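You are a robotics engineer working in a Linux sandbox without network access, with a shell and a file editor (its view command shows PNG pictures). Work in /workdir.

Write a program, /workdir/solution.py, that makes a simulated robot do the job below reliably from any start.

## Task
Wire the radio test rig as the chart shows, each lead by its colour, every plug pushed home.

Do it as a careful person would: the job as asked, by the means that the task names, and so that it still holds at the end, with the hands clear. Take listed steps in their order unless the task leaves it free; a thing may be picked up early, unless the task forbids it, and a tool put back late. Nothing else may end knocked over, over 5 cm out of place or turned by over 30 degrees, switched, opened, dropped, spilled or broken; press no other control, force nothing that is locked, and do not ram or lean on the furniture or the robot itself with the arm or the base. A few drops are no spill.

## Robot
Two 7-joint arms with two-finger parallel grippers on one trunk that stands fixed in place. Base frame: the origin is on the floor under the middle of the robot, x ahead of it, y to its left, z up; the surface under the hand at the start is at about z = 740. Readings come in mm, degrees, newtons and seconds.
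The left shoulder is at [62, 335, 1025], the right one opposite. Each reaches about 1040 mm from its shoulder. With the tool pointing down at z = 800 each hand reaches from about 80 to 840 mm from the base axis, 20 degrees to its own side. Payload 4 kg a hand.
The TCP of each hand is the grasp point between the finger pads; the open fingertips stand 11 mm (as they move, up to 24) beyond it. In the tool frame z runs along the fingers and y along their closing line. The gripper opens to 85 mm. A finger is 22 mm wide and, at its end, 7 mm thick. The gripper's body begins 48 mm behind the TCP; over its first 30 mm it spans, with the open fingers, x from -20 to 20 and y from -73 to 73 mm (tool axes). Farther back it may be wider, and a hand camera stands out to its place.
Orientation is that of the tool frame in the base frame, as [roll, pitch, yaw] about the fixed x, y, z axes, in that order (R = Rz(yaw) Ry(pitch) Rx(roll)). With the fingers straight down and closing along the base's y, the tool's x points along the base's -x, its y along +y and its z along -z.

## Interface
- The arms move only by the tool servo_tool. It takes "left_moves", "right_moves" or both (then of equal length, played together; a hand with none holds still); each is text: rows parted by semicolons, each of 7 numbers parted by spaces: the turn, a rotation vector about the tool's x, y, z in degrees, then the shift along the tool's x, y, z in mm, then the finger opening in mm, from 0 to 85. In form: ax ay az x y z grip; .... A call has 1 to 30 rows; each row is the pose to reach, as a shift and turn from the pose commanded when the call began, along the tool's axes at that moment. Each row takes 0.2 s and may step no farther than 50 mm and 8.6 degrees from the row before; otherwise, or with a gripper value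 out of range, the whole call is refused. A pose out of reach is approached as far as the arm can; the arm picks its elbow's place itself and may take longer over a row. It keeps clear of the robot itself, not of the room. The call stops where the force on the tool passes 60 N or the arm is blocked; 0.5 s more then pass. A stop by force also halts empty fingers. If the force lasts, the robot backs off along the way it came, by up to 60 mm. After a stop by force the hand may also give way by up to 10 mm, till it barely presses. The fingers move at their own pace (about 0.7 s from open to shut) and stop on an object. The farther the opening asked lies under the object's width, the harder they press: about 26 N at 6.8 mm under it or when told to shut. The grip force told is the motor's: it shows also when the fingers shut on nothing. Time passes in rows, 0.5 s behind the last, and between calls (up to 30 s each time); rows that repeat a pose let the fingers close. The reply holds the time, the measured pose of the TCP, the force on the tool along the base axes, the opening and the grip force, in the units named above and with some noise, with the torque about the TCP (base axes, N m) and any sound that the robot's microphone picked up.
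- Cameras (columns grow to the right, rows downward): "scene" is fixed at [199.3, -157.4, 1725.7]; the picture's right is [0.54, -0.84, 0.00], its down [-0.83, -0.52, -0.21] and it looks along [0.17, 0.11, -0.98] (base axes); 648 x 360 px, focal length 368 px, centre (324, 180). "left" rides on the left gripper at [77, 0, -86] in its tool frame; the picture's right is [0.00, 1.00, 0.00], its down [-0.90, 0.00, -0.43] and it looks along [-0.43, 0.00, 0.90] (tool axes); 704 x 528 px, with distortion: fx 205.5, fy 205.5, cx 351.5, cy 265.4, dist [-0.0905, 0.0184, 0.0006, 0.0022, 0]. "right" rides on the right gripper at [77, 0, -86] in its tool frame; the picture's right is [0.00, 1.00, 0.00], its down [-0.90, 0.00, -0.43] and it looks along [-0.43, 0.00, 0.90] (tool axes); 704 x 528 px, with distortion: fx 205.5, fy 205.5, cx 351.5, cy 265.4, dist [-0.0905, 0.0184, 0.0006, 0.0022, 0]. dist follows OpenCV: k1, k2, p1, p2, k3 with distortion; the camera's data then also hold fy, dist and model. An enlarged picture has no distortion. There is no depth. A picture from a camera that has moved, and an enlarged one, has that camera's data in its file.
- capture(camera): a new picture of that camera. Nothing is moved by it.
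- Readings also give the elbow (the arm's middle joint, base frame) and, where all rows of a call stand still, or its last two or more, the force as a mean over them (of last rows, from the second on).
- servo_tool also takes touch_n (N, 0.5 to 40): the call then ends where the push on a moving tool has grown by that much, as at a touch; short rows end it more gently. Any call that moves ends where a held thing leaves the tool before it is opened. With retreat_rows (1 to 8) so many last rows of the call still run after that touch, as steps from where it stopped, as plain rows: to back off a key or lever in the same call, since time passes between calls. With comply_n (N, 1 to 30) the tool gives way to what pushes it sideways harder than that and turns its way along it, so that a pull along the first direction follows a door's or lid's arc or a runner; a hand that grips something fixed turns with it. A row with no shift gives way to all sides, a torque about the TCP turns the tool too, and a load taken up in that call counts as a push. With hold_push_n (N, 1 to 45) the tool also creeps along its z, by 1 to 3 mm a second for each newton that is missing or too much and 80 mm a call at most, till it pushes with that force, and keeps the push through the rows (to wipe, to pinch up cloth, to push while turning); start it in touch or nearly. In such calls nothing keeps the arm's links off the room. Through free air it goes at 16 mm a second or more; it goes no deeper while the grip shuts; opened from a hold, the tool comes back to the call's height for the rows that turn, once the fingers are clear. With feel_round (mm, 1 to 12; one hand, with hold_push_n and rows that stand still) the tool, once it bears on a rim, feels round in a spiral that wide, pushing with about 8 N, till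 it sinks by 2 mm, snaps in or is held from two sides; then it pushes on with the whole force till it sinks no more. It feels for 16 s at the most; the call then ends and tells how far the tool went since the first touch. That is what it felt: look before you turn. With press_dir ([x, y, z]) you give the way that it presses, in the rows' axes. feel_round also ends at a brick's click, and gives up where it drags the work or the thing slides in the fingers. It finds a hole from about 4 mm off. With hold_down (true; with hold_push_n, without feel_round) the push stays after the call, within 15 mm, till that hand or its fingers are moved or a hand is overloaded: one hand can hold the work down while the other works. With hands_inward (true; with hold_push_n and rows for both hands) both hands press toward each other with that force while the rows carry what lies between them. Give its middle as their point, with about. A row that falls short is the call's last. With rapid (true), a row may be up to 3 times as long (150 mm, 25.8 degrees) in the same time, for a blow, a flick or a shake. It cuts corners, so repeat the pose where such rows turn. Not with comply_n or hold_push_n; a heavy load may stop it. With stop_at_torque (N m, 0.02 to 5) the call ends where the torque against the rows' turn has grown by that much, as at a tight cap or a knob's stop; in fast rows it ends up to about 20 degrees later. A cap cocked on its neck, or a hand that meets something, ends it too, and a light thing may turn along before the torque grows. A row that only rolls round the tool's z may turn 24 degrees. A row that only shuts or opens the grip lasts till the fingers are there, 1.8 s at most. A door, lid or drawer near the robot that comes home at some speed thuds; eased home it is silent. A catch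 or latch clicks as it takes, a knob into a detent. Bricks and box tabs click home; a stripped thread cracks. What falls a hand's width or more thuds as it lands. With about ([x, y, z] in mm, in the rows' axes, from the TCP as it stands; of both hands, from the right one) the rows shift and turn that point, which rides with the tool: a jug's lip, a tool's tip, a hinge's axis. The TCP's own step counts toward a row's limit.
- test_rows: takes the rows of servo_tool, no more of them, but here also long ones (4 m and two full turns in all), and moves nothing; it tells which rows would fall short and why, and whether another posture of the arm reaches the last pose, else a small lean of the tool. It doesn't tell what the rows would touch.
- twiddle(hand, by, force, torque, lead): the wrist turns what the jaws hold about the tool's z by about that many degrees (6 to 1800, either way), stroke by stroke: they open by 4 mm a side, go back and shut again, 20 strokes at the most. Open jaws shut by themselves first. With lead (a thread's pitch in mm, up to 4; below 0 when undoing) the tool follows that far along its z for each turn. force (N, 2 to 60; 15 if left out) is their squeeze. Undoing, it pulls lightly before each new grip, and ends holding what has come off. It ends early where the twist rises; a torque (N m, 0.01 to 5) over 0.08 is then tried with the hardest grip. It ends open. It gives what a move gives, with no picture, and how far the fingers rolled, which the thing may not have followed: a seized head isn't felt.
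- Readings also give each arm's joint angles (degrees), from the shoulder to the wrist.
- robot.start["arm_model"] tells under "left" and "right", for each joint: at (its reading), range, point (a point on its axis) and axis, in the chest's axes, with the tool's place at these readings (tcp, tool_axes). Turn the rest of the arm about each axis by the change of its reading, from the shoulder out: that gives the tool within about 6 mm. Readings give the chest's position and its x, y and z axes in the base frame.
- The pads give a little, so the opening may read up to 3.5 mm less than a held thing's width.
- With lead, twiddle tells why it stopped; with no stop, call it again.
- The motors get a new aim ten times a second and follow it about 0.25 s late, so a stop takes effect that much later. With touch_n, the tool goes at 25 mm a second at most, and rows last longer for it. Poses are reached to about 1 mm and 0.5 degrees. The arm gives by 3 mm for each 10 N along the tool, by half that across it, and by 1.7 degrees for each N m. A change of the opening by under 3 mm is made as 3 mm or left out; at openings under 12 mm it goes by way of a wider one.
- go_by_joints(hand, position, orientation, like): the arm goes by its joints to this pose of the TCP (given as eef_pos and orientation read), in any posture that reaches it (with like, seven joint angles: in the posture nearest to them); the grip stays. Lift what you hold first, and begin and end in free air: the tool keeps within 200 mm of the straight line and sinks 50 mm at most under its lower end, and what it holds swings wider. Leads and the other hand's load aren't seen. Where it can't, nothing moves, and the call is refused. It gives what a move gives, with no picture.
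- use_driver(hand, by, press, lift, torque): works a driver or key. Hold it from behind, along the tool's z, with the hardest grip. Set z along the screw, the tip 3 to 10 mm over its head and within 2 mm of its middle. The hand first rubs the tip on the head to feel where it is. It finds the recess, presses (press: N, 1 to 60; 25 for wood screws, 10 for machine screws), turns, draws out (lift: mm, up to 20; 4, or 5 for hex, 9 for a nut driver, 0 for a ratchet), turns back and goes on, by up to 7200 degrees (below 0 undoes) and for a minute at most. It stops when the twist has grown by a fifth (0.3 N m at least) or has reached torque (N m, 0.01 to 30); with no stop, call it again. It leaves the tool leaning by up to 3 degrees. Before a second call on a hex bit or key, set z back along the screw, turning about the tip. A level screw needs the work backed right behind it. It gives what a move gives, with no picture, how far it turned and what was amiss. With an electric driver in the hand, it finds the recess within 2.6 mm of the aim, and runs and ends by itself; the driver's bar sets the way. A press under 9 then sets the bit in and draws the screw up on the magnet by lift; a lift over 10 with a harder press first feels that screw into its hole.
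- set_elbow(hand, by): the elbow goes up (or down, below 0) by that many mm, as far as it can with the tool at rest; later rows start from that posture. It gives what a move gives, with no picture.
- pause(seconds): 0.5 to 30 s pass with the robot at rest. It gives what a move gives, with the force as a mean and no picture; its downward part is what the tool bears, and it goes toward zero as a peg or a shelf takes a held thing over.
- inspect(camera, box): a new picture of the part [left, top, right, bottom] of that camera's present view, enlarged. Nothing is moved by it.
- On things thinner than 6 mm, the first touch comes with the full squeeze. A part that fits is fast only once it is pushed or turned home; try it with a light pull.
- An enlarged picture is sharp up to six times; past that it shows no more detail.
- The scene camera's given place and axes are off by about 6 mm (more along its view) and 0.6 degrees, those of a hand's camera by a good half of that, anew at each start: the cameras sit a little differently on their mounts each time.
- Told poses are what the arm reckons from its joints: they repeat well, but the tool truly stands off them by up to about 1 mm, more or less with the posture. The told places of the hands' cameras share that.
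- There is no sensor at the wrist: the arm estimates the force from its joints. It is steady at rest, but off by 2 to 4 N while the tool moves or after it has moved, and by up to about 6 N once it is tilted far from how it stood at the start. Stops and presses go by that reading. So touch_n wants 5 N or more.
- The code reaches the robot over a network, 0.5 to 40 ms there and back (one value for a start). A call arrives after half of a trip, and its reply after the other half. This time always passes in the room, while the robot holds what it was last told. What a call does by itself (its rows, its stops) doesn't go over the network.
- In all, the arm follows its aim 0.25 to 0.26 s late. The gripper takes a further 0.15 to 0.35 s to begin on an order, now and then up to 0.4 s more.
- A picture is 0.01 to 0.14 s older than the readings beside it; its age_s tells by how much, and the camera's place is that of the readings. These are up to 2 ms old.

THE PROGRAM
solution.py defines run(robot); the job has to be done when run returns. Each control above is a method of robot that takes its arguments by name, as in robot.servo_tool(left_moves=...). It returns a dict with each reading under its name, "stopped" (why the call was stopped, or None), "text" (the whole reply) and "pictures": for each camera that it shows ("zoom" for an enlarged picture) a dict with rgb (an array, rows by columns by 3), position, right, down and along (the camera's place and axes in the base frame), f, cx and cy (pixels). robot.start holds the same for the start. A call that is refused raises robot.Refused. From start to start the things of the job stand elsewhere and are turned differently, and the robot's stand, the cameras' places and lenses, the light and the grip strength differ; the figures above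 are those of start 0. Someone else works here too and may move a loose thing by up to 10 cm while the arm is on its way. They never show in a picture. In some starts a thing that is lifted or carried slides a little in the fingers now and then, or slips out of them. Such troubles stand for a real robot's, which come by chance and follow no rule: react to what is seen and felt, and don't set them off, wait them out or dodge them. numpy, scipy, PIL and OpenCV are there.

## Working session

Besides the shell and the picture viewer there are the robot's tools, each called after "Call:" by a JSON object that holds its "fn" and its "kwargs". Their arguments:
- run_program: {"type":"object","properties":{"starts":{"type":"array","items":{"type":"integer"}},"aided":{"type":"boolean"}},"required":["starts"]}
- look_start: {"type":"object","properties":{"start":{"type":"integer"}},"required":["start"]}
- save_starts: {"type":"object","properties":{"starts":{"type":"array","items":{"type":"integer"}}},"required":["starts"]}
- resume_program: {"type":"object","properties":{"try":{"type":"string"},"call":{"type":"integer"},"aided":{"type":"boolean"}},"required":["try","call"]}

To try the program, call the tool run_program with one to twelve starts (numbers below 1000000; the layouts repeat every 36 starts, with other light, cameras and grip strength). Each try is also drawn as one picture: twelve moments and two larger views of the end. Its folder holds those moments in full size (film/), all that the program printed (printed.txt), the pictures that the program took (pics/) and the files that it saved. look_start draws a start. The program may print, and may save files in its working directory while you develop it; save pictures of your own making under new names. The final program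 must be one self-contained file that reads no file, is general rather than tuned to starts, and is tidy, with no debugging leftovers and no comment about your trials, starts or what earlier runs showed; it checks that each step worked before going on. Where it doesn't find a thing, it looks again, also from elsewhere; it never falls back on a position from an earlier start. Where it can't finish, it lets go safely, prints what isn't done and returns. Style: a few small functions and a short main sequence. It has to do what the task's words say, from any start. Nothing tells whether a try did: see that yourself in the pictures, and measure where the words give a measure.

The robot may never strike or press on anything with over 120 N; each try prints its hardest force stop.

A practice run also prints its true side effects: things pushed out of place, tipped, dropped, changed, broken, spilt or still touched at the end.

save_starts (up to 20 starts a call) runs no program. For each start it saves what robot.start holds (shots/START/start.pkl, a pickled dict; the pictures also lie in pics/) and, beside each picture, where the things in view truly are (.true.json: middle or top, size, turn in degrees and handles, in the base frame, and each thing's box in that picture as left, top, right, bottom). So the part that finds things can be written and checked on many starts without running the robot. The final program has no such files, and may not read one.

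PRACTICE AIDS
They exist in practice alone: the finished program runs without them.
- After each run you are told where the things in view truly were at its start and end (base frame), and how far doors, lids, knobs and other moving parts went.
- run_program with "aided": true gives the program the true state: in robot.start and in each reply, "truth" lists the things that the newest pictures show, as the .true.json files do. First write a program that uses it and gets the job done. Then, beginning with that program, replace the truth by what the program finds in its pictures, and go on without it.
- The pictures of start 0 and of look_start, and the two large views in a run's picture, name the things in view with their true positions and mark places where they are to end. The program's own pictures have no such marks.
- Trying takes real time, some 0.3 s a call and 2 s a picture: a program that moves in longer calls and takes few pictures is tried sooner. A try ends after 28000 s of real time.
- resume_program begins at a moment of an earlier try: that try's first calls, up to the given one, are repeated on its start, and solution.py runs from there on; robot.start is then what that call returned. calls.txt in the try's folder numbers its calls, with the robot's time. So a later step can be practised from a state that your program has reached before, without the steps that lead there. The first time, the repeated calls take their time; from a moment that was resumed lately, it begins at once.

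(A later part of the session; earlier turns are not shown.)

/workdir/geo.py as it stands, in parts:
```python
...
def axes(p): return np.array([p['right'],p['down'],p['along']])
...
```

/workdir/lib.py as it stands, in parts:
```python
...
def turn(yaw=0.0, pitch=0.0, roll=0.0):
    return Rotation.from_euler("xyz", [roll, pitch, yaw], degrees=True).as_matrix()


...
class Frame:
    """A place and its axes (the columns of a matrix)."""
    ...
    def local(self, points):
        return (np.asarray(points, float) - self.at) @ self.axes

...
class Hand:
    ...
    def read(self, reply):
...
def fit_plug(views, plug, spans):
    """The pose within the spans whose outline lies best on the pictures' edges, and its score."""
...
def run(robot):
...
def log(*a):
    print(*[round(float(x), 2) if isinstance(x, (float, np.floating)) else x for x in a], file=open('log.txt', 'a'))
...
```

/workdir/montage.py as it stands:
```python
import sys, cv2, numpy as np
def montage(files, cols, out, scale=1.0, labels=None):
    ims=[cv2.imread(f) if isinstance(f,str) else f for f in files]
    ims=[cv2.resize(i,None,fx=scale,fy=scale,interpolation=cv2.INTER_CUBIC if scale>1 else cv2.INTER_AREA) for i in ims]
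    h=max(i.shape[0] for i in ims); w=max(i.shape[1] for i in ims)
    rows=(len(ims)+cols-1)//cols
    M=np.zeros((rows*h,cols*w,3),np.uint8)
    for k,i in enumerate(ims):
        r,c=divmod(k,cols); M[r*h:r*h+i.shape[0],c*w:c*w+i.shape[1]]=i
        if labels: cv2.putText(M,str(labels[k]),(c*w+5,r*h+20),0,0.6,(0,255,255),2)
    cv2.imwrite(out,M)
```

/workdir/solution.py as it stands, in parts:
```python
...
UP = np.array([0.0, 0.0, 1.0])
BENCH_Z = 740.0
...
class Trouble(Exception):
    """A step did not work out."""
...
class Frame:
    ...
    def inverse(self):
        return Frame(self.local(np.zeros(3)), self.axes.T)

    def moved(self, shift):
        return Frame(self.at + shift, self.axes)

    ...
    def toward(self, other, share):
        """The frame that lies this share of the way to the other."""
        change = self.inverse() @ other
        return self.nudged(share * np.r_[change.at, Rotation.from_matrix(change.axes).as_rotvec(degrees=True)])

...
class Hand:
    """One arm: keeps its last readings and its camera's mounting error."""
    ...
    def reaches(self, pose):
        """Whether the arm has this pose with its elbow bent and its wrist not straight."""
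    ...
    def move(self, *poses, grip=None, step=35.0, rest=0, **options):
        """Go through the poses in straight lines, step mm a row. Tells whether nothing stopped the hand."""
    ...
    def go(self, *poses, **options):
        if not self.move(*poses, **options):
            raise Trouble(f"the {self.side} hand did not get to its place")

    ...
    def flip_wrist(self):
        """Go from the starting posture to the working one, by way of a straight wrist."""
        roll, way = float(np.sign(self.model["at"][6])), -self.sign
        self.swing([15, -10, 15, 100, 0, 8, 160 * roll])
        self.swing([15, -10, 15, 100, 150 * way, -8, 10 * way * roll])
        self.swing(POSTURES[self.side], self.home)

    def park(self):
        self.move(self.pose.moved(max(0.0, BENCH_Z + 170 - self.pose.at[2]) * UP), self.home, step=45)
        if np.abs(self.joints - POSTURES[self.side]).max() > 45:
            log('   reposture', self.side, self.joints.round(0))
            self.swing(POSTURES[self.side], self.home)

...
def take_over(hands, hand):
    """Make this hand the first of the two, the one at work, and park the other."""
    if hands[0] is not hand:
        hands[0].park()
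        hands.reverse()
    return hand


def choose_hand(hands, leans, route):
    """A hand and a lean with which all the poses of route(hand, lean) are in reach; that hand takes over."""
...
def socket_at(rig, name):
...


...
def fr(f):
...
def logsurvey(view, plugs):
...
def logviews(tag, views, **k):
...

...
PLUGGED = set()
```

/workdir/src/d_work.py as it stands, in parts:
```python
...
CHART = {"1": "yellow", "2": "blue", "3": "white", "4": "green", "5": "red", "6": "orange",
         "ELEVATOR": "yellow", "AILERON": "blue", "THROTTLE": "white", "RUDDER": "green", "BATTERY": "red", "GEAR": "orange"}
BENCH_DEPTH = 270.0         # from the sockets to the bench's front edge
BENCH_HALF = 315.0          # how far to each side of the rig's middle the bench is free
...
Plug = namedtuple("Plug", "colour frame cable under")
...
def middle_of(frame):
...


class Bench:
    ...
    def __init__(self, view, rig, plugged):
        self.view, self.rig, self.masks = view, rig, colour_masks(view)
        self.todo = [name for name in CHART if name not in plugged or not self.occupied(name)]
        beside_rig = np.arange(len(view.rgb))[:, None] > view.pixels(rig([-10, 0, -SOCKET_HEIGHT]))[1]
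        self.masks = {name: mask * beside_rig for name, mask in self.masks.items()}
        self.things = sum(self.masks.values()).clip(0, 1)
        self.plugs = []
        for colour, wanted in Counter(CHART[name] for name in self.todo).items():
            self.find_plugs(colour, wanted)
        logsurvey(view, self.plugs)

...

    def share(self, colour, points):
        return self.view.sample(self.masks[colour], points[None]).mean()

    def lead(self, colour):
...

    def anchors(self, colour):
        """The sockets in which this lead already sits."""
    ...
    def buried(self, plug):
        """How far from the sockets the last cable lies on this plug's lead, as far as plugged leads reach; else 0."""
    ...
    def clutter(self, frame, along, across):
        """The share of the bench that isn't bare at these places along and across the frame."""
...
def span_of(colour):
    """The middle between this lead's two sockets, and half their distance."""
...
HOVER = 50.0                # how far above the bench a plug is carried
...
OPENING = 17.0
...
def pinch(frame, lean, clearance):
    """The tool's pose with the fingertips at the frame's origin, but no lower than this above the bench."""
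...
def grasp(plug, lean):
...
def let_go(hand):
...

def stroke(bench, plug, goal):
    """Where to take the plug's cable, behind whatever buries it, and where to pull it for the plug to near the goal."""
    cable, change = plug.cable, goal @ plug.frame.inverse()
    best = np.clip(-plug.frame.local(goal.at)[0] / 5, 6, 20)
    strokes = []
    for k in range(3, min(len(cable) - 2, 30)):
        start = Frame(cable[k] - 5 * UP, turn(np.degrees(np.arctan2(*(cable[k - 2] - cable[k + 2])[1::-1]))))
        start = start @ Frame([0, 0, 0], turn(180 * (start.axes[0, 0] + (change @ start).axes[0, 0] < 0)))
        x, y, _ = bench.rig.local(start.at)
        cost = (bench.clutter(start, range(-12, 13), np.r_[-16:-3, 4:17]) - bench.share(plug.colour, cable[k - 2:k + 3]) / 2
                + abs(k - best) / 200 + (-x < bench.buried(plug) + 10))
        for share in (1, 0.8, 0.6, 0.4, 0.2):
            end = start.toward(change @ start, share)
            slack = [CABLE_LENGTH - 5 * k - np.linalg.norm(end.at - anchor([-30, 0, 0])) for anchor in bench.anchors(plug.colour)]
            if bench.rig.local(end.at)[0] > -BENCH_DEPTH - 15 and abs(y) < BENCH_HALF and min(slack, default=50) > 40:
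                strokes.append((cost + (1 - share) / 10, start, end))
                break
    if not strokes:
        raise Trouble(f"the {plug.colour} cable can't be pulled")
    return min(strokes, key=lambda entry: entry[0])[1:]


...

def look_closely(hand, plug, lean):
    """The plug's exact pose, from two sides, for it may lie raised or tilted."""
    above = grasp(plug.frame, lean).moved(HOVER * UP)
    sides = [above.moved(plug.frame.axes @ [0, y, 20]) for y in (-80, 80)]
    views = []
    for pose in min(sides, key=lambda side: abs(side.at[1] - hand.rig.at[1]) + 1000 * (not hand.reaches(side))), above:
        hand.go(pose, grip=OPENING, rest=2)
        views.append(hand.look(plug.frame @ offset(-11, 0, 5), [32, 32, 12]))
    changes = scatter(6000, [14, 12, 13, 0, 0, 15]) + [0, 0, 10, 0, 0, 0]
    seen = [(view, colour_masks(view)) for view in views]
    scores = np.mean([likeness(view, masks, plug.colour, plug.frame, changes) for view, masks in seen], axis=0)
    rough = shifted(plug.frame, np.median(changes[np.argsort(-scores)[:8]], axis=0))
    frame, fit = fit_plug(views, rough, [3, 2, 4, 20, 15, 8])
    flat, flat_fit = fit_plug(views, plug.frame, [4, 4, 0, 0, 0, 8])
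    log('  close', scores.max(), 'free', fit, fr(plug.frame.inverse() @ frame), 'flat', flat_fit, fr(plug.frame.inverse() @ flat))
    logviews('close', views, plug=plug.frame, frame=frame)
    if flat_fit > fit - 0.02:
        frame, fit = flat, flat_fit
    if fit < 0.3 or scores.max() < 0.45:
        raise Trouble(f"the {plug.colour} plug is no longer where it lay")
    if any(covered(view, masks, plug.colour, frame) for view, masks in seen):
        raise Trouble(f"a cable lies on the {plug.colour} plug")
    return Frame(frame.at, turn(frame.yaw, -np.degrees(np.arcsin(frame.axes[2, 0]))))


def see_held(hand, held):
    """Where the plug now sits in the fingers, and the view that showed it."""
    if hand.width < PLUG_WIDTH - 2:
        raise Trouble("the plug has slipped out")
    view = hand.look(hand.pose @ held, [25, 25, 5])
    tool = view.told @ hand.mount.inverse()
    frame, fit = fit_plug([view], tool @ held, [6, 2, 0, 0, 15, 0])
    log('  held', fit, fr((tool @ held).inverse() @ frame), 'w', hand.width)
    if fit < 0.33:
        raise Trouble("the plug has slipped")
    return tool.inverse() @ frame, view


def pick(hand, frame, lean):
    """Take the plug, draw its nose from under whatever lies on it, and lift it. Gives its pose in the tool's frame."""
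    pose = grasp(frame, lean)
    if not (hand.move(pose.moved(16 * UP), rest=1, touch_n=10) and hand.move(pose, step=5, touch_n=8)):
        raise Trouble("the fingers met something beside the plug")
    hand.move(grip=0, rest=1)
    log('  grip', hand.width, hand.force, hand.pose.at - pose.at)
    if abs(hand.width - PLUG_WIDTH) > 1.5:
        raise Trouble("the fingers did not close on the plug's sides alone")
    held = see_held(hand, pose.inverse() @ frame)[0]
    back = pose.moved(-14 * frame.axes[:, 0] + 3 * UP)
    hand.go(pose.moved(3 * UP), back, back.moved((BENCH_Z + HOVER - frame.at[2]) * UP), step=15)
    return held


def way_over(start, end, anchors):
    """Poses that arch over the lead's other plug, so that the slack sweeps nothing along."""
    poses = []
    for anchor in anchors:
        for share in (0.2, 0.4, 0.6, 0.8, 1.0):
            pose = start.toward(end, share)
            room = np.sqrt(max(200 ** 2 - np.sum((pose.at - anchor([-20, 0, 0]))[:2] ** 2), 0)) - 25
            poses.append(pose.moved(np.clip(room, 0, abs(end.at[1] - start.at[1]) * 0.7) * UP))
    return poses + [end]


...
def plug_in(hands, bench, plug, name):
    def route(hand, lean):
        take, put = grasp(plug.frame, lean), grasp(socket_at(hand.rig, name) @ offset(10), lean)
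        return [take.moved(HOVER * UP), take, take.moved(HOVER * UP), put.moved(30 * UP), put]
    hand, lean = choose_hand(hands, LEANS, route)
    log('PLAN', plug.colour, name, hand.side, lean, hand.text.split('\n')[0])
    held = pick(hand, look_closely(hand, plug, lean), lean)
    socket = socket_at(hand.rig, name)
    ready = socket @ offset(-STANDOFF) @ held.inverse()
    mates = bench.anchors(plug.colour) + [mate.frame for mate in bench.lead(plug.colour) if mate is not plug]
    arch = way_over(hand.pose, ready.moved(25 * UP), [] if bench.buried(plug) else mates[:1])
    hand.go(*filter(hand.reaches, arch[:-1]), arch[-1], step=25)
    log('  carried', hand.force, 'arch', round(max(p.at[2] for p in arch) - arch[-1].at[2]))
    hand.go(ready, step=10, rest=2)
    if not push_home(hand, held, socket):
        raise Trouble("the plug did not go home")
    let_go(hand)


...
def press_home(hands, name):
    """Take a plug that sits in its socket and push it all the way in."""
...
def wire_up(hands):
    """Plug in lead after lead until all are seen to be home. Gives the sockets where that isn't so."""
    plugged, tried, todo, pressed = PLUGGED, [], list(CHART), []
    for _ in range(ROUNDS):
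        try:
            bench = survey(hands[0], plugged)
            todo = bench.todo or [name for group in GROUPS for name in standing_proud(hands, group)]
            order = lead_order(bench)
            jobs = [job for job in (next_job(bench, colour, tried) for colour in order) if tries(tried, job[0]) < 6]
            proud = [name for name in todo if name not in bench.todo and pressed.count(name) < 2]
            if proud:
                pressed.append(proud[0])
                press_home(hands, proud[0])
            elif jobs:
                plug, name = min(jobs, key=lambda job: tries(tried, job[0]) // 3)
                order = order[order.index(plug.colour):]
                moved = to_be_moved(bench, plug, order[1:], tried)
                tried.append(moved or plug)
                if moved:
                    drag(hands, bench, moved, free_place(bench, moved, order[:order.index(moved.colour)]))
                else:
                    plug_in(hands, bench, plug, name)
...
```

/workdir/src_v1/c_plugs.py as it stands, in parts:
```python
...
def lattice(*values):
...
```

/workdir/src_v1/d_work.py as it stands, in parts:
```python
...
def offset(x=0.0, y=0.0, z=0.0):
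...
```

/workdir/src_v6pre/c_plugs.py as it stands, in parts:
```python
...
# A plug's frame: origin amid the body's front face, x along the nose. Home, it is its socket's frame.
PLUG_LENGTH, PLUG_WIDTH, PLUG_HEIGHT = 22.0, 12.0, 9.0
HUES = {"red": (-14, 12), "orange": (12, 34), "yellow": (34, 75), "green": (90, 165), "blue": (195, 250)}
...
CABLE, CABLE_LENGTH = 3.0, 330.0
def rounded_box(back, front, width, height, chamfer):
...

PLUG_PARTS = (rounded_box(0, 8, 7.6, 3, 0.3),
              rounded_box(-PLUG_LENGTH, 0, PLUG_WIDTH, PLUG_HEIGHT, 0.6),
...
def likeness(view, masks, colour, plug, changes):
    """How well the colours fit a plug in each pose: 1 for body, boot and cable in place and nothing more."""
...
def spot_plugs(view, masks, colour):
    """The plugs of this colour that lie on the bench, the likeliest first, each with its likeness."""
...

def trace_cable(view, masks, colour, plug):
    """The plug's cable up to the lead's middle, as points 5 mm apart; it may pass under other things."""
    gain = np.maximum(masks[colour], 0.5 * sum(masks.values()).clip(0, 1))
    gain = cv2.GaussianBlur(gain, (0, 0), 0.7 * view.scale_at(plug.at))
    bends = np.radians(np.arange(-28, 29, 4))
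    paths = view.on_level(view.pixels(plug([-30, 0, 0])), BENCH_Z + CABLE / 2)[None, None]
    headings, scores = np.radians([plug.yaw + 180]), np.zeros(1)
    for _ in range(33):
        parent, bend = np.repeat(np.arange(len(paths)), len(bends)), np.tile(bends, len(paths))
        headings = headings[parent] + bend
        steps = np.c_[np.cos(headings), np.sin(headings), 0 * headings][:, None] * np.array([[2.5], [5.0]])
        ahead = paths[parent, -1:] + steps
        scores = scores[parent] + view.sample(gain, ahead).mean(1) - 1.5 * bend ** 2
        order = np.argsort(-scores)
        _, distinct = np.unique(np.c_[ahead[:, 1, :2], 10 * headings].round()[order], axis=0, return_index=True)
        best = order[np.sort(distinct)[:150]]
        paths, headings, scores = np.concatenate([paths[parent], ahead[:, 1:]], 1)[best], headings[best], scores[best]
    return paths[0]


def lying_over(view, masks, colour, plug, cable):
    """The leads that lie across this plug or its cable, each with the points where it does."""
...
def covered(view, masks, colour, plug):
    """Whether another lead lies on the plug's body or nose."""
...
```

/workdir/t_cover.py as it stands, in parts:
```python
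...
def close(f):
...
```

View /workdir/v/a.png

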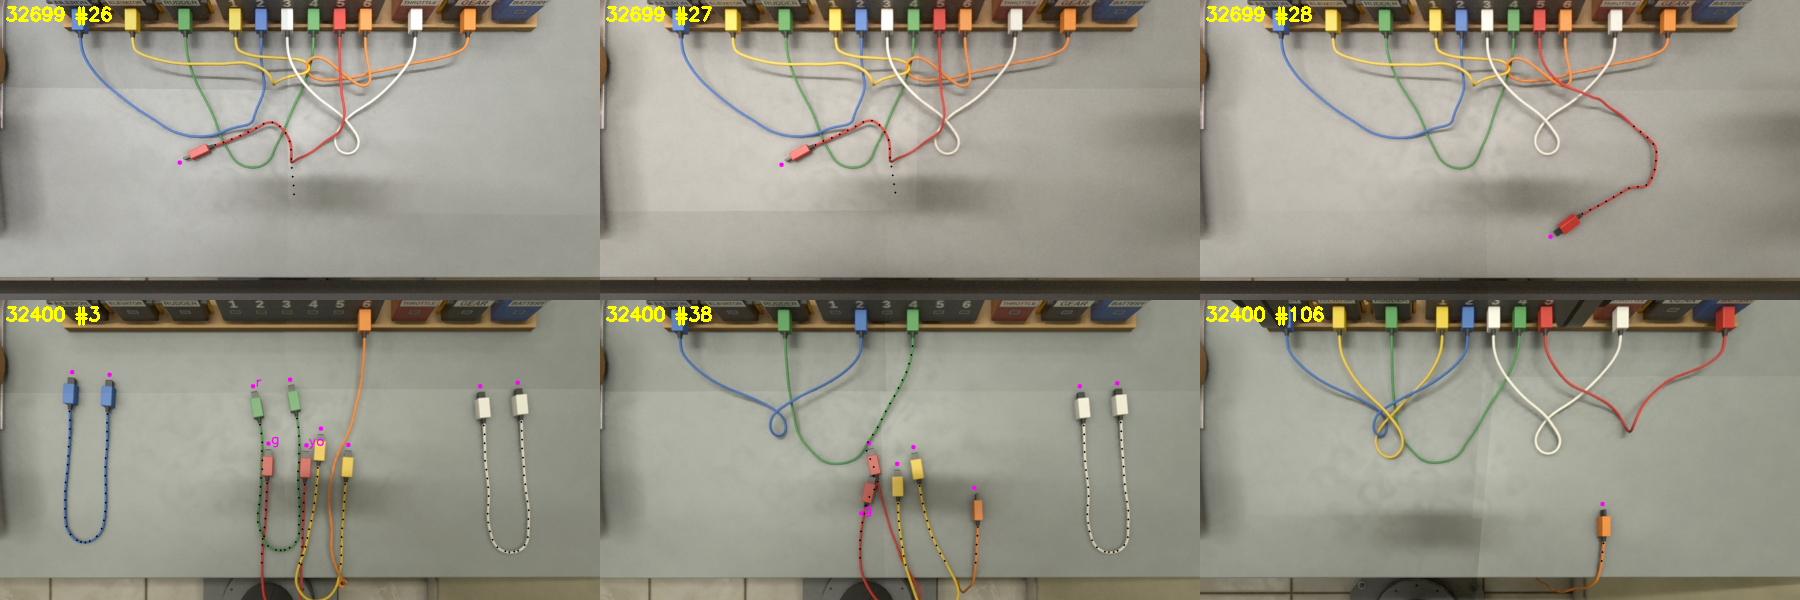

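```bash
cd /workdir && grep -n -B6 -A6 "passed its limit" runs/026_start32662/log.txt | grep -v seen | cut -c1-260; grep -n -i -E "stop" runs/026_start32662/calls.txt | head; ls runs/026_start32662 | head -8; cat t_cover.py | head -20; grep -c "   mv" runs/026*/log.txt | tr '\n' ' '; grep -h "   mv" runs/026*/log.txt | grep -v -E "touch|it sank" | cut -c1-210
```

```text
101-survey 5
102-  order ('yellow', 'orange', 'red', 'blue', 'white') 4
103-DRAG red left 0 0 [-138.  155.] [-168.  165.] [-195. -227.] time_s: 179.9
104-  shut 1.9 [ 0.29 -0.22  0.6 ]
105:   mv left 191.1 [493. 113. 772.] short 28 F [ 1. -0.  2.] w 0.4 1 (left hand): the force on the tool passed its limit at 60  [] [   4.   52.  -35.   94. -141.  -46.  -38.]
106-TROUBLE the left hand did not get to its place
calls.txt
close01_2.pkl
close02_3.pkl
close06_4.pkl
close07_5.pkl
close08_6.pkl
close09_7.pkl
close15_8.pkl
import glob,pickle,re,sys,numpy as np,cv2
from multiprocessing import Pool
from lib import *
def close(f):
    d=pickle.load(open(f,'rb'))
    return [View(dict(v,rgb=cv2.imdecode(v['rgb'],1))) for v in d['views']],Frame(*d['plug']),Frame(*d['frame'])
def one(run):
    rows=[]
    txt=open(run+'/log.txt').read()
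    blocks=re.split(r'^survey (\d+)$',txt,flags=re.M)
    for k,blk in zip(blocks[1::2],blocks[2::2]):
        m=re.search(r'PLAN (\w+) (\w+)',blk)
        fs=glob.glob(f'{run}/close{int(k):02d}_*.pkl')
        if not m or not fs: continue
        views,_,fr_=close(fs[0])
        a=[];b=[]
        for v in views:
            masks=colour_masks(v)
            other=sum(masks[c] for c in COLOURS if c!=m[1]).clip(0,1)*(1-masks[m[1]])
            a.append(v.sample(other,fr_(lattice(np.arange(-21,-1,.5),np.arange(-4.5,5,.5),[4.5]))[None]).mean())
runs/026_start32400/log.txt:10 runs/026_start32437/log.txt:0 runs/026_start32474/log.txt:0 runs/026_start32511/log.txt:0 runs/026_start32549/log.txt:0 runs/026_start32587/log.txt:0 runs/026_start32624/log.txt:0 runs/026_start32662/log.txt:1 runs/026_start32699/log.txt:2 runs/026_start32736/log.txt:0 runs/026_start32773/log.txt:5 runs/026_start32810/log.txt:2    mv right 148.8 [ 258. -180.  772.] short 2 F [1. 3. 2.] w 0.8  ['heard: pop'] [ 52.  37.  30. 131. 142. -38.  17.]
   mv right 332.8 [498. -59. 790.] short 9 F [-5.  1.  3.] w 12.0 7 (right hand): the force on the tool changed by as much as  [] [ 60.  46.  39. 101. 142. -39.  -2.]
   mv right 824.4 [361. -69. 764.] short 8 F [ 2. -1.  3.] w 13.2 5 (right hand): the force on the tool changed by as much as  [] [ 72.  44.  45. 117. 130. -41.  20.]
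   mv right 827.0 [346. -68. 772.] short 15 F [ 2. -0.  0.] w 0.0 3 (right hand): the held thing left the tool; the commanded  [] [ 72.  44.  46. 116. 130. -42.  17.]
   mv left 1066.3 [ 498. -141.  790.] short 7 F [-3. -2. -3.] w 12.4 9 (left hand): the force on the tool changed by as much as w [] [  32.   62.  -41.   66. -132.  -63.  -77.]
   mv right 1124.8 [ 498. -140.  790.] short 6 F [-2. -0.  1.] w 12.4 9 (right hand): the force on the tool changed by as much as  [] [ 57.  46.  48. 109. 130. -40.  20.]
   mv right 1174.9 [ 500. -330.  790.] short 2 F [-6. -1.  8.] w 12.0 9 (right hand): the force on the tool changed by as much as  [] [ 29.  40.  42. 118. 125. -33.  51.]
   mv left 191.1 [493. 113. 772.] short 28 F [ 1. -0.  2.] w 0.4 1 (left hand): the force on the tool passed its limit at 60  [] [   4.   52.  -35.   94. -141.  -46.  -38.]
   mv right 246.4 [ 245. -176.  772.] short 32 F [ 4.  0. -1.] w 0.0 10 (right hand): the force on the tool changed by as much as [] [ 48.  38.  28. 126. 147. -42.  12.]
   mv right 271.1 [ 249. -171.  772.] short 33 F [ 3.  0. -1.] w 0.6 10 (right hand): the force on the tool changed by as much as [] [ 47.  39.  27. 124. 148. -44.  12.]
   mv right 294.6 [ 260. -204.  772.] short 25 F [ 4.  0. -1.] w 0.6 11 (right hand): the force on the tool changed by as much as [] [ 43.  39.  31. 126. 145. -44.  19.]
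   mv right 432.2 [ 253. -205.  772.] short 38 F [ 4. -0. -2.] w 0.0 7 (right hand): the force on the tool changed by as much as  [] [ 47.  37.  31. 128. 147. -38.  22.]
   mv right 454.6 [ 271. -201.  772.] short 39 F [ 5.  1. -2.] w 1.3 7 (right hand): the force on the tool changed by as much as  [] [ 45.  38.  31. 126. 146. -40.  19.]
   mv right 428.6 [697. -89. 790.] short 7 F [-2.  1.  1.] w 11.9 8 (right hand): the force on the tool changed by as much as  [] [ 37.  61.  35.  62. 148. -58.  -4.]
```

```bash
cd /workdir && cat > t_side.py <<'EOF'
import glob,re,sys,numpy as np
from multiprocessing import Pool
from lib import *
from t_cover import close
def one(run):
    rows=[]
    blocks=re.split(r'^survey (\d+)$',open(run+'/log.txt').read(),flags=re.M)
    for k,blk in zip(blocks[1::2],blocks[2::2]):
        m=re.search(r'PLAN (\w+) (\w+)',blk); g=re.search(r'grip ([\d.]+)',blk); c=re.search(r'free ([\d.]+).*flat ([\d.]+)',blk)
        fs=glob.glob(f'{run}/close{int(k):02d}_*.pkl')
        if not m or not fs or not g: continue
        views,plug,fr_=close(fs[0])
        e,ef=fit_plug(views,plug@Frame([0,0,1.5],turn(roll=90)),[4,1,4,0,10,0])
        rows.append((run[5:],k,m[1],float(g[1]),float(c[1]),float(c[2]),round(float(ef),2),plug.local(e.at).round(1),plug.local(fr_.at).round(1)))
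    return rows
if __name__=='__main__':
    with Pool(2) as p: rows=sum(p.map(one,sys.argv[1:]),[])
    flat=[r for r in rows if r[3]>10.5]
    print('flat',len(flat),'edge minus best',np.percentile([r[6]-max(r[4],r[5]) for r in flat],[0,50,90,100]))
    for r in rows:
        if r[3]<=10.5 or r[6]>max(r[4],r[5])-0.04: print(*r)
EOF
time python3 t_side.py runs/026_start32699 runs/026_start32400 runs/020_start21774 runs/026_start32773 runs/026_start32624 runs/026_start32736
```

```text
flat 71 edge minus best [-0.41 -0.29 -0.23 -0.09]
026_start32699 26 red 9.3 0.38 0.32 0.48 [ 0.2 -1.2  0.9] [0.7 0.6 1.8]
026_start32699 28 red 8.7 0.32 0.28 0.41 [1.  6.9 1.3] [ 3.7  9.2 -2. ]
026_start32699 29 red 9.3 0.37 0.3 0.57 [-0.2 -2.   1.6] [-0.1 -2.5  2.6]
026_start32699 31 red 8.7 0.37 0.3 0.57 [ 0.  -2.3  1.6] [ 0.1 -2.8  2.5]
026_start32699 33 red 9.3 0.37 0.29 0.5 [ 0.1 -2.4  1.7] [ 0.5 -2.8  2. ]
026_start32400 25 orange 8.8 0.36 0.11 0.11 [-6.9  3.1  0.8] [-15.6  -7.1   1.6]
026_start32400 28 orange 9.2 0.35 0.29 0.56 [-0.6  2.9  0.7] [-0.8  4.8  2.3]
026_start32400 34 orange 8.8 0.32 0.29 0.56 [0.  1.6 0.6] [0.1 2.9 2.6]
026_start32400 46 orange 9.2 0.3 0.28 0.52 [-0.2 -0.6  2.1] [ 3.1 -3.  -4.8]
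026_start32400 52 orange 9.2 0.33 0.28 0.54 [-0.1 -0.9  1.3] [-0.   1.2  3. ]
026_start32400 100 orange 9.2 0.32 0.28 0.54 [0.4 0.2 1.5] [ 2.4 -2.1 -2.7]
020_start21774 48 orange 9.1 0.34 0.29 0.32 [1.6 1.9 1.5] [3.2 0.6 0.3]
020_start21774 50 orange 8.8 0.3 0.27 0.42 [ 0.7 -0.2  2.2] [-0.1 -1.8 -3.9]
020_start21774 52 orange 9.1 0.32 0.28 0.49 [ 0.6 -0.1  1.3] [ 3.2 -2.2 -1.5]
020_start21774 54 orange 8.8 0.33 0.28 0.57 [ 0.8 -0.3  1.4] [ 4.  -1.6 -3.9]
020_start21774 56 orange 9.1 0.32 0.29 0.55 [ 0.7 -0.1  1.3] [ 4.1 -1.6 -4.2]
020_start21774 58 yellow 9.1 0.34 0.27 0.54 [-0.1  1.8  1.5] [-0.2  3.7  3.1]
020_start21774 60 yellow 9.1 0.34 0.28 0.59 [-0.7  2.6  1.2] [-0.7  3.7  3. ]
020_start21774 70 orange 9.1 0.3 0.28 0.52 [-0.1  0.4  1.4] [-0.3  2.4  4.2]
020_start21774 73 orange 9.1 0.32 0.31 0.48 [1.7 0.4 1.4] [ 4.1 -0.4 -2. ]
020_start21774 82 orange 9.1 0.32 0.29 0.57 [0.5 0.2 1.1] [0.5 2.2 3.6]
020_start21774 85 orange 9.1 0.3 0.31 0.56 [1.3 2.3 1.3] [ 3.6  0.2 -1.4]
020_start21774 91 orange 8.8 0.33 0.29 0.59 [ 0.7 -0.   0.6] [0.7 2.1 3.6]
020_start21774 94 orange 8.8 0.32 0.29 0.45 [ 1.8 -0.4  1.4] [ 5.5 -2.4 -5.4]
real	0m20.456s
user	0m31.545s
sys	0m4.912s
```

```bash
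cd /workdir && python3 - <<'PY'
s=open('src/d_work.py').read()
# --- one greedy list of plugs over all colours
a=s.index('        self.plugs = []\n'); b=s.index('    def share(self')
s=s[:a]+'''        self.plugs, wanted = [], Counter(CHART[name] for name in self.todo)
        spots = [(score, colour, frame) for colour in wanted for score, frame in spot_plugs(view, self.masks, colour)]
        for score, colour, frame in sorted(spots, key=lambda spot: -spot[0]):
            known = any(np.linalg.norm(middle_of(frame) - middle_of(plug.frame)) < 9 for plug in self.plugs)
            if score > 0.6 and not known and len(self.lead(colour)) < wanted[colour]:
                self.add_plug(colour, frame)
        self.lost = [colour for colour in wanted if self.anchors(colour) and not self.lead(colour)]
        logsurvey(view, self.plugs)

    def occupied(self, name):
        changes = lattice([-1, 0, 1], [-2, 0, 2], [0], [0], [0], [0])
        return likeness(self.view, self.masks, CHART[name], socket_at(self.rig, name), changes).max() > 0.35

    def trace(self, colour, frame, steps):
        cable = trace_cable(self.view, self.masks, colour, frame, steps)
        return cable[np.cumprod(self.rig.local(cable)[:, 0] > -BENCH_DEPTH) > 0]

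    def add_plug(self, colour, frame):
        frame, fit = fit_plug([self.view], frame, [3, 3, 0, 0, 0, 10])
        cable = self.trace(colour, frame, 33)
        if fit > 0.35 and len(cable) > 1 and self.share(colour, cable[:16]) > 0.15:
            self.plugs.append(Plug(colour, frame, cable, lying_over(self.view, self.masks, colour, frame, cable)))
        if fit > 0.33: log('  seen', colour, fit, self.rig.local(frame.at)[:2].round(0), round(frame.yaw), set(self.plugs[-1].under) if self.plugs and self.plugs[-1].frame is frame else 'no')

'''+s[b:]
# --- stroke / drag / haul
a=s.index('def stroke('); b=s.index('def look_closely')
s=s[:a]+'''def holds_on(bench, colour, cable):
    """The places where a cable can be pinched: their count along it, their frames and how cluttered they are."""
    for k in range(3, len(cable) - 2):
        frame = Frame(cable[k] - 5 * UP, turn(np.degrees(np.arctan2(*(cable[k - 2] - cable[k + 2])[1::-1]))))
        if abs(bench.rig.local(frame.at)[1]) < BENCH_HALF:
            yield k, frame, bench.clutter(frame, range(-12, 13), np.r_[-16:-3, 4:17]) - bench.share(colour, cable[k - 2:k + 3]) / 2


def pull(hands, colour, strokes):
    """Pinch a cable and pull it along the bench, by the cheapest of the strokes (cost, start, end)."""
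    if not strokes:
        raise Trouble(f"the {colour} cable can't be pulled")
    _, *spots = min(strokes, key=lambda stroke: stroke[0])
    if spots[0].axes[0, 0] + spots[1].axes[0, 0] < 0:
        spots = [spot @ Frame([0, 0, 0], turn(180)) for spot in spots]

    def route(_, lean):
        start, end = pinch(spots[0], lean, -0.3), pinch(spots[1], lean - 15 * np.sign(spots[1].axes[0, 0]), 5)
        return [start.moved(HOVER * UP), start, end, end.moved(HOVER * UP)]
    hand, lean = choose_hand(hands, (0, -10, 10, -20), route)
    above, start, end, _ = route(hand, lean)
    log('  pull', hand.side, lean, hand.rig.local([f.at for f in spots])[:, :2].round(0).ravel(), [round(f.yaw) for f in spots], hand.text.split('\\n')[0])
    hand.go(above, grip=13)
    hand.go(start.moved(12 * UP), rest=1, touch_n=10)
    hand.move(start, step=3, touch_n=8)
    hand.move(grip=0, rest=1)
    log('  shut', hand.width, hand.pose.at - start.at)
    if hand.width > CABLE + 1:
        raise Trouble("the fingers did not close on the cable alone")
    hand.go(hand.pose.moved(6 * UP), end, step=5, touch_n=8)
    let_go(hand)


def drag(hands, bench, plug, goal):
    """Pull a plug toward the goal by its own cable, taken behind whatever buries it."""
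    change, best = goal @ plug.frame.inverse(), np.clip(-plug.frame.local(goal.at)[0] / 5, 6, 20)
    strokes = []
    for k, start, cost in holds_on(bench, plug.colour, plug.cable[:32]):
        cost += abs(k - best) / 200 + (-bench.rig.local(start.at)[0] < bench.buried(plug) + 10)
        for share in (1, 0.8, 0.6, 0.4, 0.2):
            end = start.toward(change @ start, share)
            slack = [CABLE_LENGTH - 5 * k - np.linalg.norm(end.at - anchor([-30, 0, 0])) for anchor in bench.anchors(plug.colour)]
            if bench.rig.local(end.at)[0] > -BENCH_DEPTH - 15 and min(slack, default=50) > 40:
                strokes.append((cost + (1 - share) / 10, start, end))
    log('DRAG', plug.colour, round(bench.buried(plug)), bench.rig.local(plug.frame.at)[:2].round(0), bench.rig.local(goal.at)[:2].round(0))
    pull(hands, plug.colour, strokes)


def haul_in(hands, bench, colour):
    """Swing a lead round the socket that it sits in, to bring its other plug out of hiding or up over the bench's edge."""
    anchor = bench.anchors(colour)[0]
    strokes = []
    for k, start, cost in holds_on(bench, colour, bench.trace(colour, anchor, 46)):
        for angle in (-60, 60):
            end = anchor @ Frame([-30, 0, 0], turn(angle)) @ offset(30) @ anchor.inverse() @ start
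            x, y, _ = bench.rig.local(end.at)
            if -BENCH_DEPTH < x < -60 and abs(y) < BENCH_HALF - 25:
                strokes.append((cost - k / 100 + bench.clutter(end, range(-60, 61, 3), range(-60, 61, 3)), start, end))
    log('HAUL', colour)
    pull(hands, colour, strokes)


'''+s[b:]
# --- look_closely tells whether the plug stands on its side
a=s.index('    frame, fit = fit_plug(views, rough'); b=s.index('def see_held')
s=s[:a]+'''    free, free_fit = fit_plug(views, rough, [3, 2, 4, 20, 15, 8])
    flat, flat_fit = fit_plug(views, plug.frame, [4, 4, 0, 0, 0, 8])
    edge, edge_fit = fit_plug(views, rough @ Frame([0, 0, 0], turn(roll=90)), [4, 4, 4, 15, 10, 10])
    log('  close', scores.max(), 'free', free_fit, fr(plug.frame.inverse() @ free), 'flat', flat_fit, fr(plug.frame.inverse() @ flat), 'edge', edge_fit)
    logviews('close', views, plug=plug.frame, frame=free)
    fit, frame = max((free_fit, free), (flat_fit + 0.02, flat), (edge_fit, edge), key=lambda entry: entry[0])
    if fit < 0.3 or scores.max() < 0.45:
        raise Trouble(f"the {plug.colour} plug is no longer where it lay")
    if any(covered(view, masks, plug.colour, frame) for view, masks in seen):
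        raise Trouble(f"a cable lies on the {plug.colour} plug")
    return Frame(frame.at, turn(frame.yaw, -np.degrees(np.arcsin(frame.axes[2, 0])))), frame is edge


'''+s[b:]
s=s.replace('''"""The plug's exact pose, from two sides, for it may lie raised or tilted."""''','''"""The plug's exact pose, from two sides, for it may lie raised or tilted, and whether it stands on its narrow side."""''')
a=s.index('def pick('); b=s.index('def way_over')
s=s[:a]+'''def close_on(hand, pose, width):
    """Go gently to the pose along the fingers and shut them. Tells whether they hold something of this width."""
    if not (hand.move(pose @ offset(z=-16), rest=1, touch_n=10) and hand.move(pose, step=5, touch_n=8)):
        return False
    hand.move(grip=0, rest=1)
    log('  grip', hand.width, hand.force, hand.pose.at - pose.at)
    return abs(hand.width - width) < 1.5


def pick(hand, frame, lean):
    """Take the plug, draw its nose from under whatever lies on it, and lift it. Gives its pose in the tool's frame."""
    pose = grasp(frame, lean)
    if not close_on(hand, pose, PLUG_WIDTH):
        raise Trouble("the fingers did not close on the plug alone")
    held = see_held(hand, pose.inverse() @ frame)[0]
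    back = pose.moved(-14 * frame.axes[:, 0] + 3 * UP)
    hand.go(pose.moved(3 * UP), back, back.moved((BENCH_Z + HOVER - frame.at[2]) * UP), step=15)
    return held


def meeting(hand, colour, roll):
    """Where a plug changes hands, rolled toward this hand's side."""
    return hand.rig @ Frame([-120, 0.4 * span_of(colour)[0], 50], turn(roll=-roll * hand.sign))


def hand_over(hands, colour, frame, lean):
    """The other hand lifts a plug that stands on its narrow side by its nose, and the hand at work takes it from there.

    Gives its pose in the tool's frame."""
    taker = hands[0]
    place = taker.rig.inverse() @ frame

    def nose(plug):
        return pinch(plug @ offset(14, 0, -4), 0, 1.5)
    take_over(hands, hands[1])
    giver, _ = choose_hand(hands, [0], lambda hand, _: [nose(hand.rig @ place @ offset(z=z)) for z in (HOVER, 0)])
    log('OVER', giver.side, taker.side, fr(place))
    giver.go(nose(giver.rig @ place @ offset(z=HOVER)), grip=OPENING)
    if not close_on(giver, nose(giver.rig @ place), NOSE_HEIGHT):
        raise Trouble("the fingers did not close on the nose alone")
    giver.go(giver.pose.moved(HOVER * UP), nose(meeting(giver, colour, 0)), step=15)
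    if giver is taker:
        raise Trouble("the plug had to be brought to where both hands reach it")
    giver.go(nose(meeting(giver, colour, 45)), step=15)
    pose = grasp(meeting(taker, colour, 45), lean)
    taken = taker.move(pose @ offset(z=-100), pose @ offset(z=-40), grip=OPENING + 5) and close_on(taker, pose, PLUG_WIDTH)
    log('  met', taken, giver.force, giver.elbow, giver.joints.round(0), taker.elbow, taker.joints.round(0))
    hands[:] = (taker, giver) if taken else (giver, taker)
    hands[1].move(grip=OPENING + 5)
    hands[1].move(hands[1].pose @ offset(z=-100), step=15)
    hands[1].park()
    hands[0].go(grasp(meeting(hands[0], colour, 0), lean), step=15)
    return see_held(hands[0], pose.inverse() @ meeting(taker, colour, 45))[0]


'''+s[b:]
s=s.replace('''    held = pick(hand, look_closely(hand, plug, lean), lean)
''','''    frame, on_edge = look_closely(hand, plug, lean)
    held = hand_over(hands, plug.colour, frame, lean) if on_edge else pick(hand, frame, lean)
''')
s=s.replace('''    plugged, tried, todo, pressed = PLUGGED, [], list(CHART), []''','''    plugged, tried, todo, mended = PLUGGED, [], list(CHART), []''')
s=s.replace('''pressed.count(name) < 2]
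            if proud:
                pressed.append(proud[0])
                press_home(hands, proud[0])
''','''mended.count(name) < 2]
            lost = [colour for colour in bench.lost if mended.count(colour) < 4]
            if proud:
                mended.append(proud[0])
                press_home(hands, proud[0])
            elif lost:
                mended.append(lost[0])
                haul_in(hands, bench, lost[0])
''')
open('src/d_work.py','w').write(s)
c=open('src/c_plugs.py').read()
c=c.replace('PLUG_LENGTH, PLUG_WIDTH, PLUG_HEIGHT = 22.0, 12.0, 9.0','PLUG_LENGTH, PLUG_WIDTH, PLUG_HEIGHT, NOSE_HEIGHT = 22.0, 12.0, 9.0, 3.0').replace('rounded_box(0, 8, 7.6, 3, 0.3)','rounded_box(0, 8, 7.6, NOSE_HEIGHT, 0.3)')
c=c.replace('def trace_cable(view, masks, colour, plug):\n    """The plug\'s cable up to the lead\'s middle, as points 5 mm apart;','def trace_cable(view, masks, colour, plug, count):\n    """The plug\'s cable, as so many points 5 mm apart;').replace('for _ in range(33):','for _ in range(count):')
open('src/c_plugs.py','w').write(c)
PY
sh build.sh; cat >> solution.py <<'EOF'
def run(robot):
    hands = [Hand(robot, "left"), Hand(robot, "right")]
    for hand in hands: hand.flip_wrist()
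    l, r = hands
    for x in (470, 720):
      for y in (-50, -100):
        for h in hands: h.rig = Frame([x, y, 767 + 0], np.eye(3))
        for colour in ('blue', 'red'):
            out = []
            for h, pose in ((l, pinch(meeting(l, colour, 45) @ offset(14, 0, -4), 0, 1.5)), (r, grasp(meeting(r, colour, 45), 8))):
                if x > 520: pass
                ok = h.move(pose @ offset(z=-100), pose @ offset(z=-40), grip=22) and h.move(pose, step=10)
                out.append((h.side, ok, h.reaches(pose), round(np.linalg.norm(h.pose.at - pose.at)), h.elbow.round(0), h.joints.round(0)))
            print(x, y, colour, *out[0], '|', *out[1])
            for h in hands:
                h.move(h.pose @ offset(z=-100)); h.park()
EOF
grep -n "def run" solution.py
```

```text
1012:def run(robot):
1061:def run(robot):
```

Call:
{"fn": "run_program", "kwargs": {"starts": [10]}}

```text
start 10: the program ran to its end; ended at 198 s after 76 calls; force stops 1, the hardest at 60 N; side effects: none; picture: runs/027_start10/film.png
truly, at the start (base frame, mm): yellow lead middle [518.0, -75.0, 742.0]; yellow plug middle [618.0, -80.0, 744.0], turned -105.0 degrees; yellow plug middle [607.0, -121.0, 744.0], turned -105.0 degrees; blue lead middle [536.0, 182.0, 742.0]; blue plug middle [635.0, 193.0, 744.0], turned -96.0 degrees; blue plug middle [631.0, 152.0, 744.0], turned -96.0 degrees; white lead middle [512.0, -339.0, 742.0]; white plug middle [577.0, -263.0, 744.0], turned -53.0 degrees; white plug middle [603.0, -297.0, 744.0], turned -53.0 degrees; green lead middle [590.0, -35.0, 742.0]; green plug middle [680.0, -5.0, 744.0], turned -71.0 degrees; green plug middle [693.0, -44.0, 744.0], turned -71.0 degrees; red lead middle [585.0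, 157.0, 742.0]; red plug middle [686.0, 160.0, 744.0], turned -102.0 degrees; red plug middle [677.0, 119.0, 744.0], turned -102.0 degrees; orange lead middle [555.0, -149.0, 742.0]
truly, at the end (base frame, mm): yellow lead middle [518.0, -75.0, 742.0]; yellow plug middle [618.0, -80.0, 744.0], turned -105.0 degrees; yellow plug middle [607.0, -121.0, 744.0], turned -105.0 degrees; blue lead middle [536.0, 182.0, 742.0]; blue plug middle [635.0, 193.0, 744.0], turned -96.0 degrees; blue plug middle [631.0, 152.0, 744.0], turned -96.0 degrees; white lead middle [512.0, -339.0, 742.0]; white plug middle [577.0, -263.0, 744.0], turned -53.0 degrees; white plug middle [603.0, -297.0, 744.0], turned -53.0 degrees; green lead middle [590.0, -35.0, 742.0]; green plug middle [680.0, -5.0, 744.0], turned -71.0 degrees; green plug middle [693.0, -44.0, 744.0], turned -71.0 degrees; red lead middle [585.0, 157.0, 742.0]; red plug middle [686.0, 160.0, 744.0], turned -102.0 degrees; red plug middle [677.0, 119.0, 744.0], turned -102.0 degrees; orange lead middle [555.0, -149.0, 742.0]
470 -50 blue left True False 1 [ 373.  456. 1276.] [ -21.   54.  -55.  130. -148.    3.  -46.] | right False False 106 [ 182. -310. 1427.] [ 12.  17.   5. 145.  91. -43.  71.]
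470 -50 red left True False 1 [ 387.  331. 1290.] [   1.   52.  -48.  122. -152.    7.  -56.] | right False False 72 [ 209. -435. 1404.] [-33.  26. -24. 145. 105. -37.  80.]
470 -100 blue left True False 1 [ 385.  395. 1285.] [ -10.   52.  -51.  127. -146.    6.  -55.] | right False False 107 [ 181. -331. 1428.] [  2.  16.   9. 145. 103. -48.  72.]
470 -100 red left True False 0 [ 384.  283. 1289.] [  10.   52.  -45.  116. -149.    7.  -65.] | right False False 20 [ 264. -435. 1378.] [-26.  33. -11. 145.  99. -39.  93.]
720 -50 blue left True True 1 [ 436.  483. 1136.] [ -21.   76.  -70.   80. -148.  -41.  -31.] | right True True 0 [ 345. -172. 1291.] [ 30.  50.  29.  98.  91. -62.  50.]
720 -50 red left True True 2 [ 460.  388. 1144.] [  -7.   74.  -65.   73. -150.  -38.  -36.] | right True True 1 [ 370. -231. 1291.] [ 19.  50.  32. 100.  97. -70.  58.]
720 -100 blue left True True 1 [ 450.  442. 1137.] [ -15.   75.  -68.   78. -148.  -39.  -34.] | right True True 1 [ 357. -201. 1294.] [ 24.  50.  30. 100.  94. -65.  54.]
720 -100 red left True True 1 [ 465.  345. 1138.] [  -1.   75.  -64.   68. -150.  -37.  -38.] | right True True 1 [ 380. -260. 1289.] [ 14.  51.  32. 100. 100. -72.  60.]
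```

```bash
cd /workdir && python3 - <<'PY'
import cv2,glob
from montage import montage
fs=['runs/026_start32699/film/11_838s.png','runs/026_start32400/film/00_0s.png','runs/026_start32662/film/00_0s.png',sorted(glob.glob('runs/027_start10/film/*'))[4]]
ims=[cv2.imread(f) for f in fs]; print([i.shape for i in ims])
montage(ims,2,'v/a.png',800/ims[0].shape[1],labels=[f[5:20] for f in fs])
PY
```

```text
[(400, 640, 3), (400, 640, 3), (400, 640, 3), (400, 640, 3)]
```

View /workdir/v/a.png

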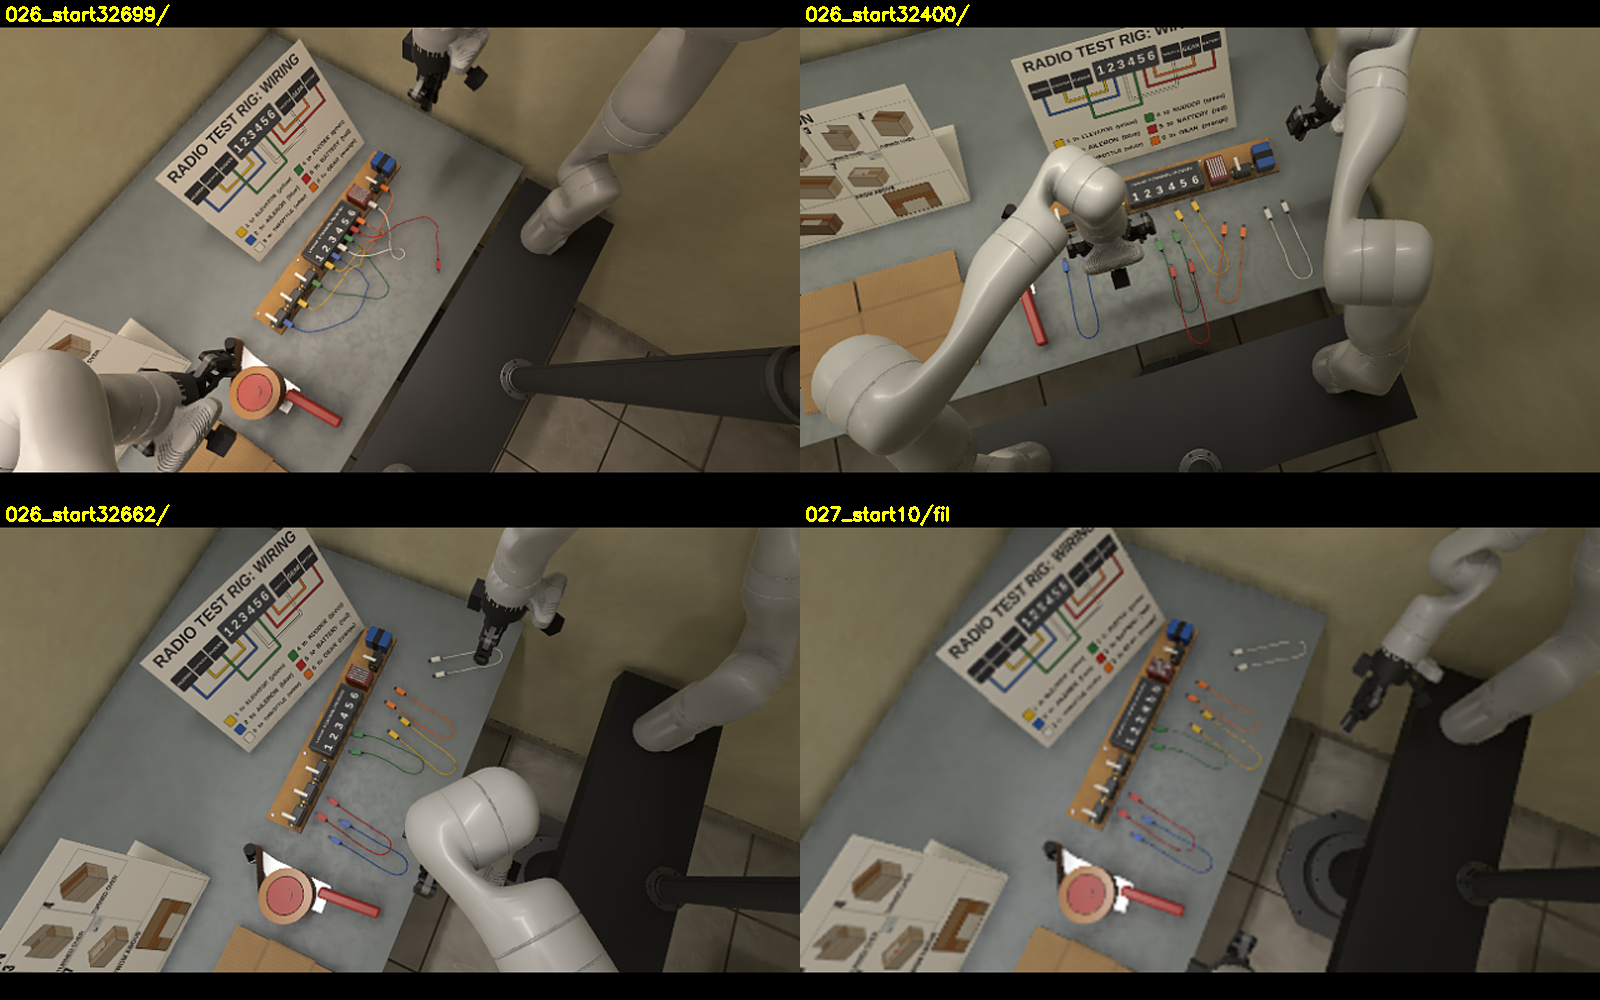

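```bash
cd /workdir && python3 - <<'PY'
s=open('src/d_work.py').read()
s=s.replace('''def meeting(hand, colour, roll):''','''def meeting(hand, roll):''').replace('Frame([-120, 0.4 * span_of(colour)[0], 50], turn','Frame([-40, 0, 70], turn')
s=s.replace('meeting(giver, colour, ','meeting(giver, ').replace('meeting(taker, colour, ','meeting(taker, ').replace('meeting(hands[0], colour, ','meeting(hands[0], ')
s=s.replace('def hand_over(hands, colour, frame, lean)','def hand_over(hands, frame, lean)').replace('hand_over(hands, plug.colour, frame, lean)','hand_over(hands, frame, lean)')
open('src/d_work.py','w').write(s)
PY
sh build.sh; cat >> solution.py <<'EOF'
def run(robot):
    hands = [Hand(robot, "left"), Hand(robot, "right")]
    for hand in hands: hand.flip_wrist()
    l, r = hands
    for x, y in ((465, -50), (465, -100), (565, -100), (715, -50)):
        for h in hands: h.rig = Frame([x, y, 767 + 0], np.eye(3))
        for giver, taker, lean in ((l, r, 8), (r, l, 8)):
            out = []
            nose = lambda p: pinch(p @ offset(14, 0, -4), 0, 1.5)
            ok = giver.move(nose(meeting(giver, 0)), grip=0) and giver.move(nose(meeting(giver, 45)), step=15)
            pose = grasp(meeting(taker, 45), lean)
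            ok2 = taker.move(pose @ offset(z=-100), pose @ offset(z=-40), grip=22) and taker.move(pose, step=5, touch_n=8)
            print(x, y, giver.side, ok, ok2, round(np.linalg.norm(taker.pose.at - pose.at)), *[(h.elbow.round(0), h.joints.round(0)) for h in hands])
            giver.move(grip=22); giver.move(giver.pose @ offset(z=-100), step=15); giver.park()
            print('   ', taker.move(grasp(meeting(taker, 0), lean), step=15), taker.joints.round(0)); taker.park()
EOF
```

```text
(no output)
```

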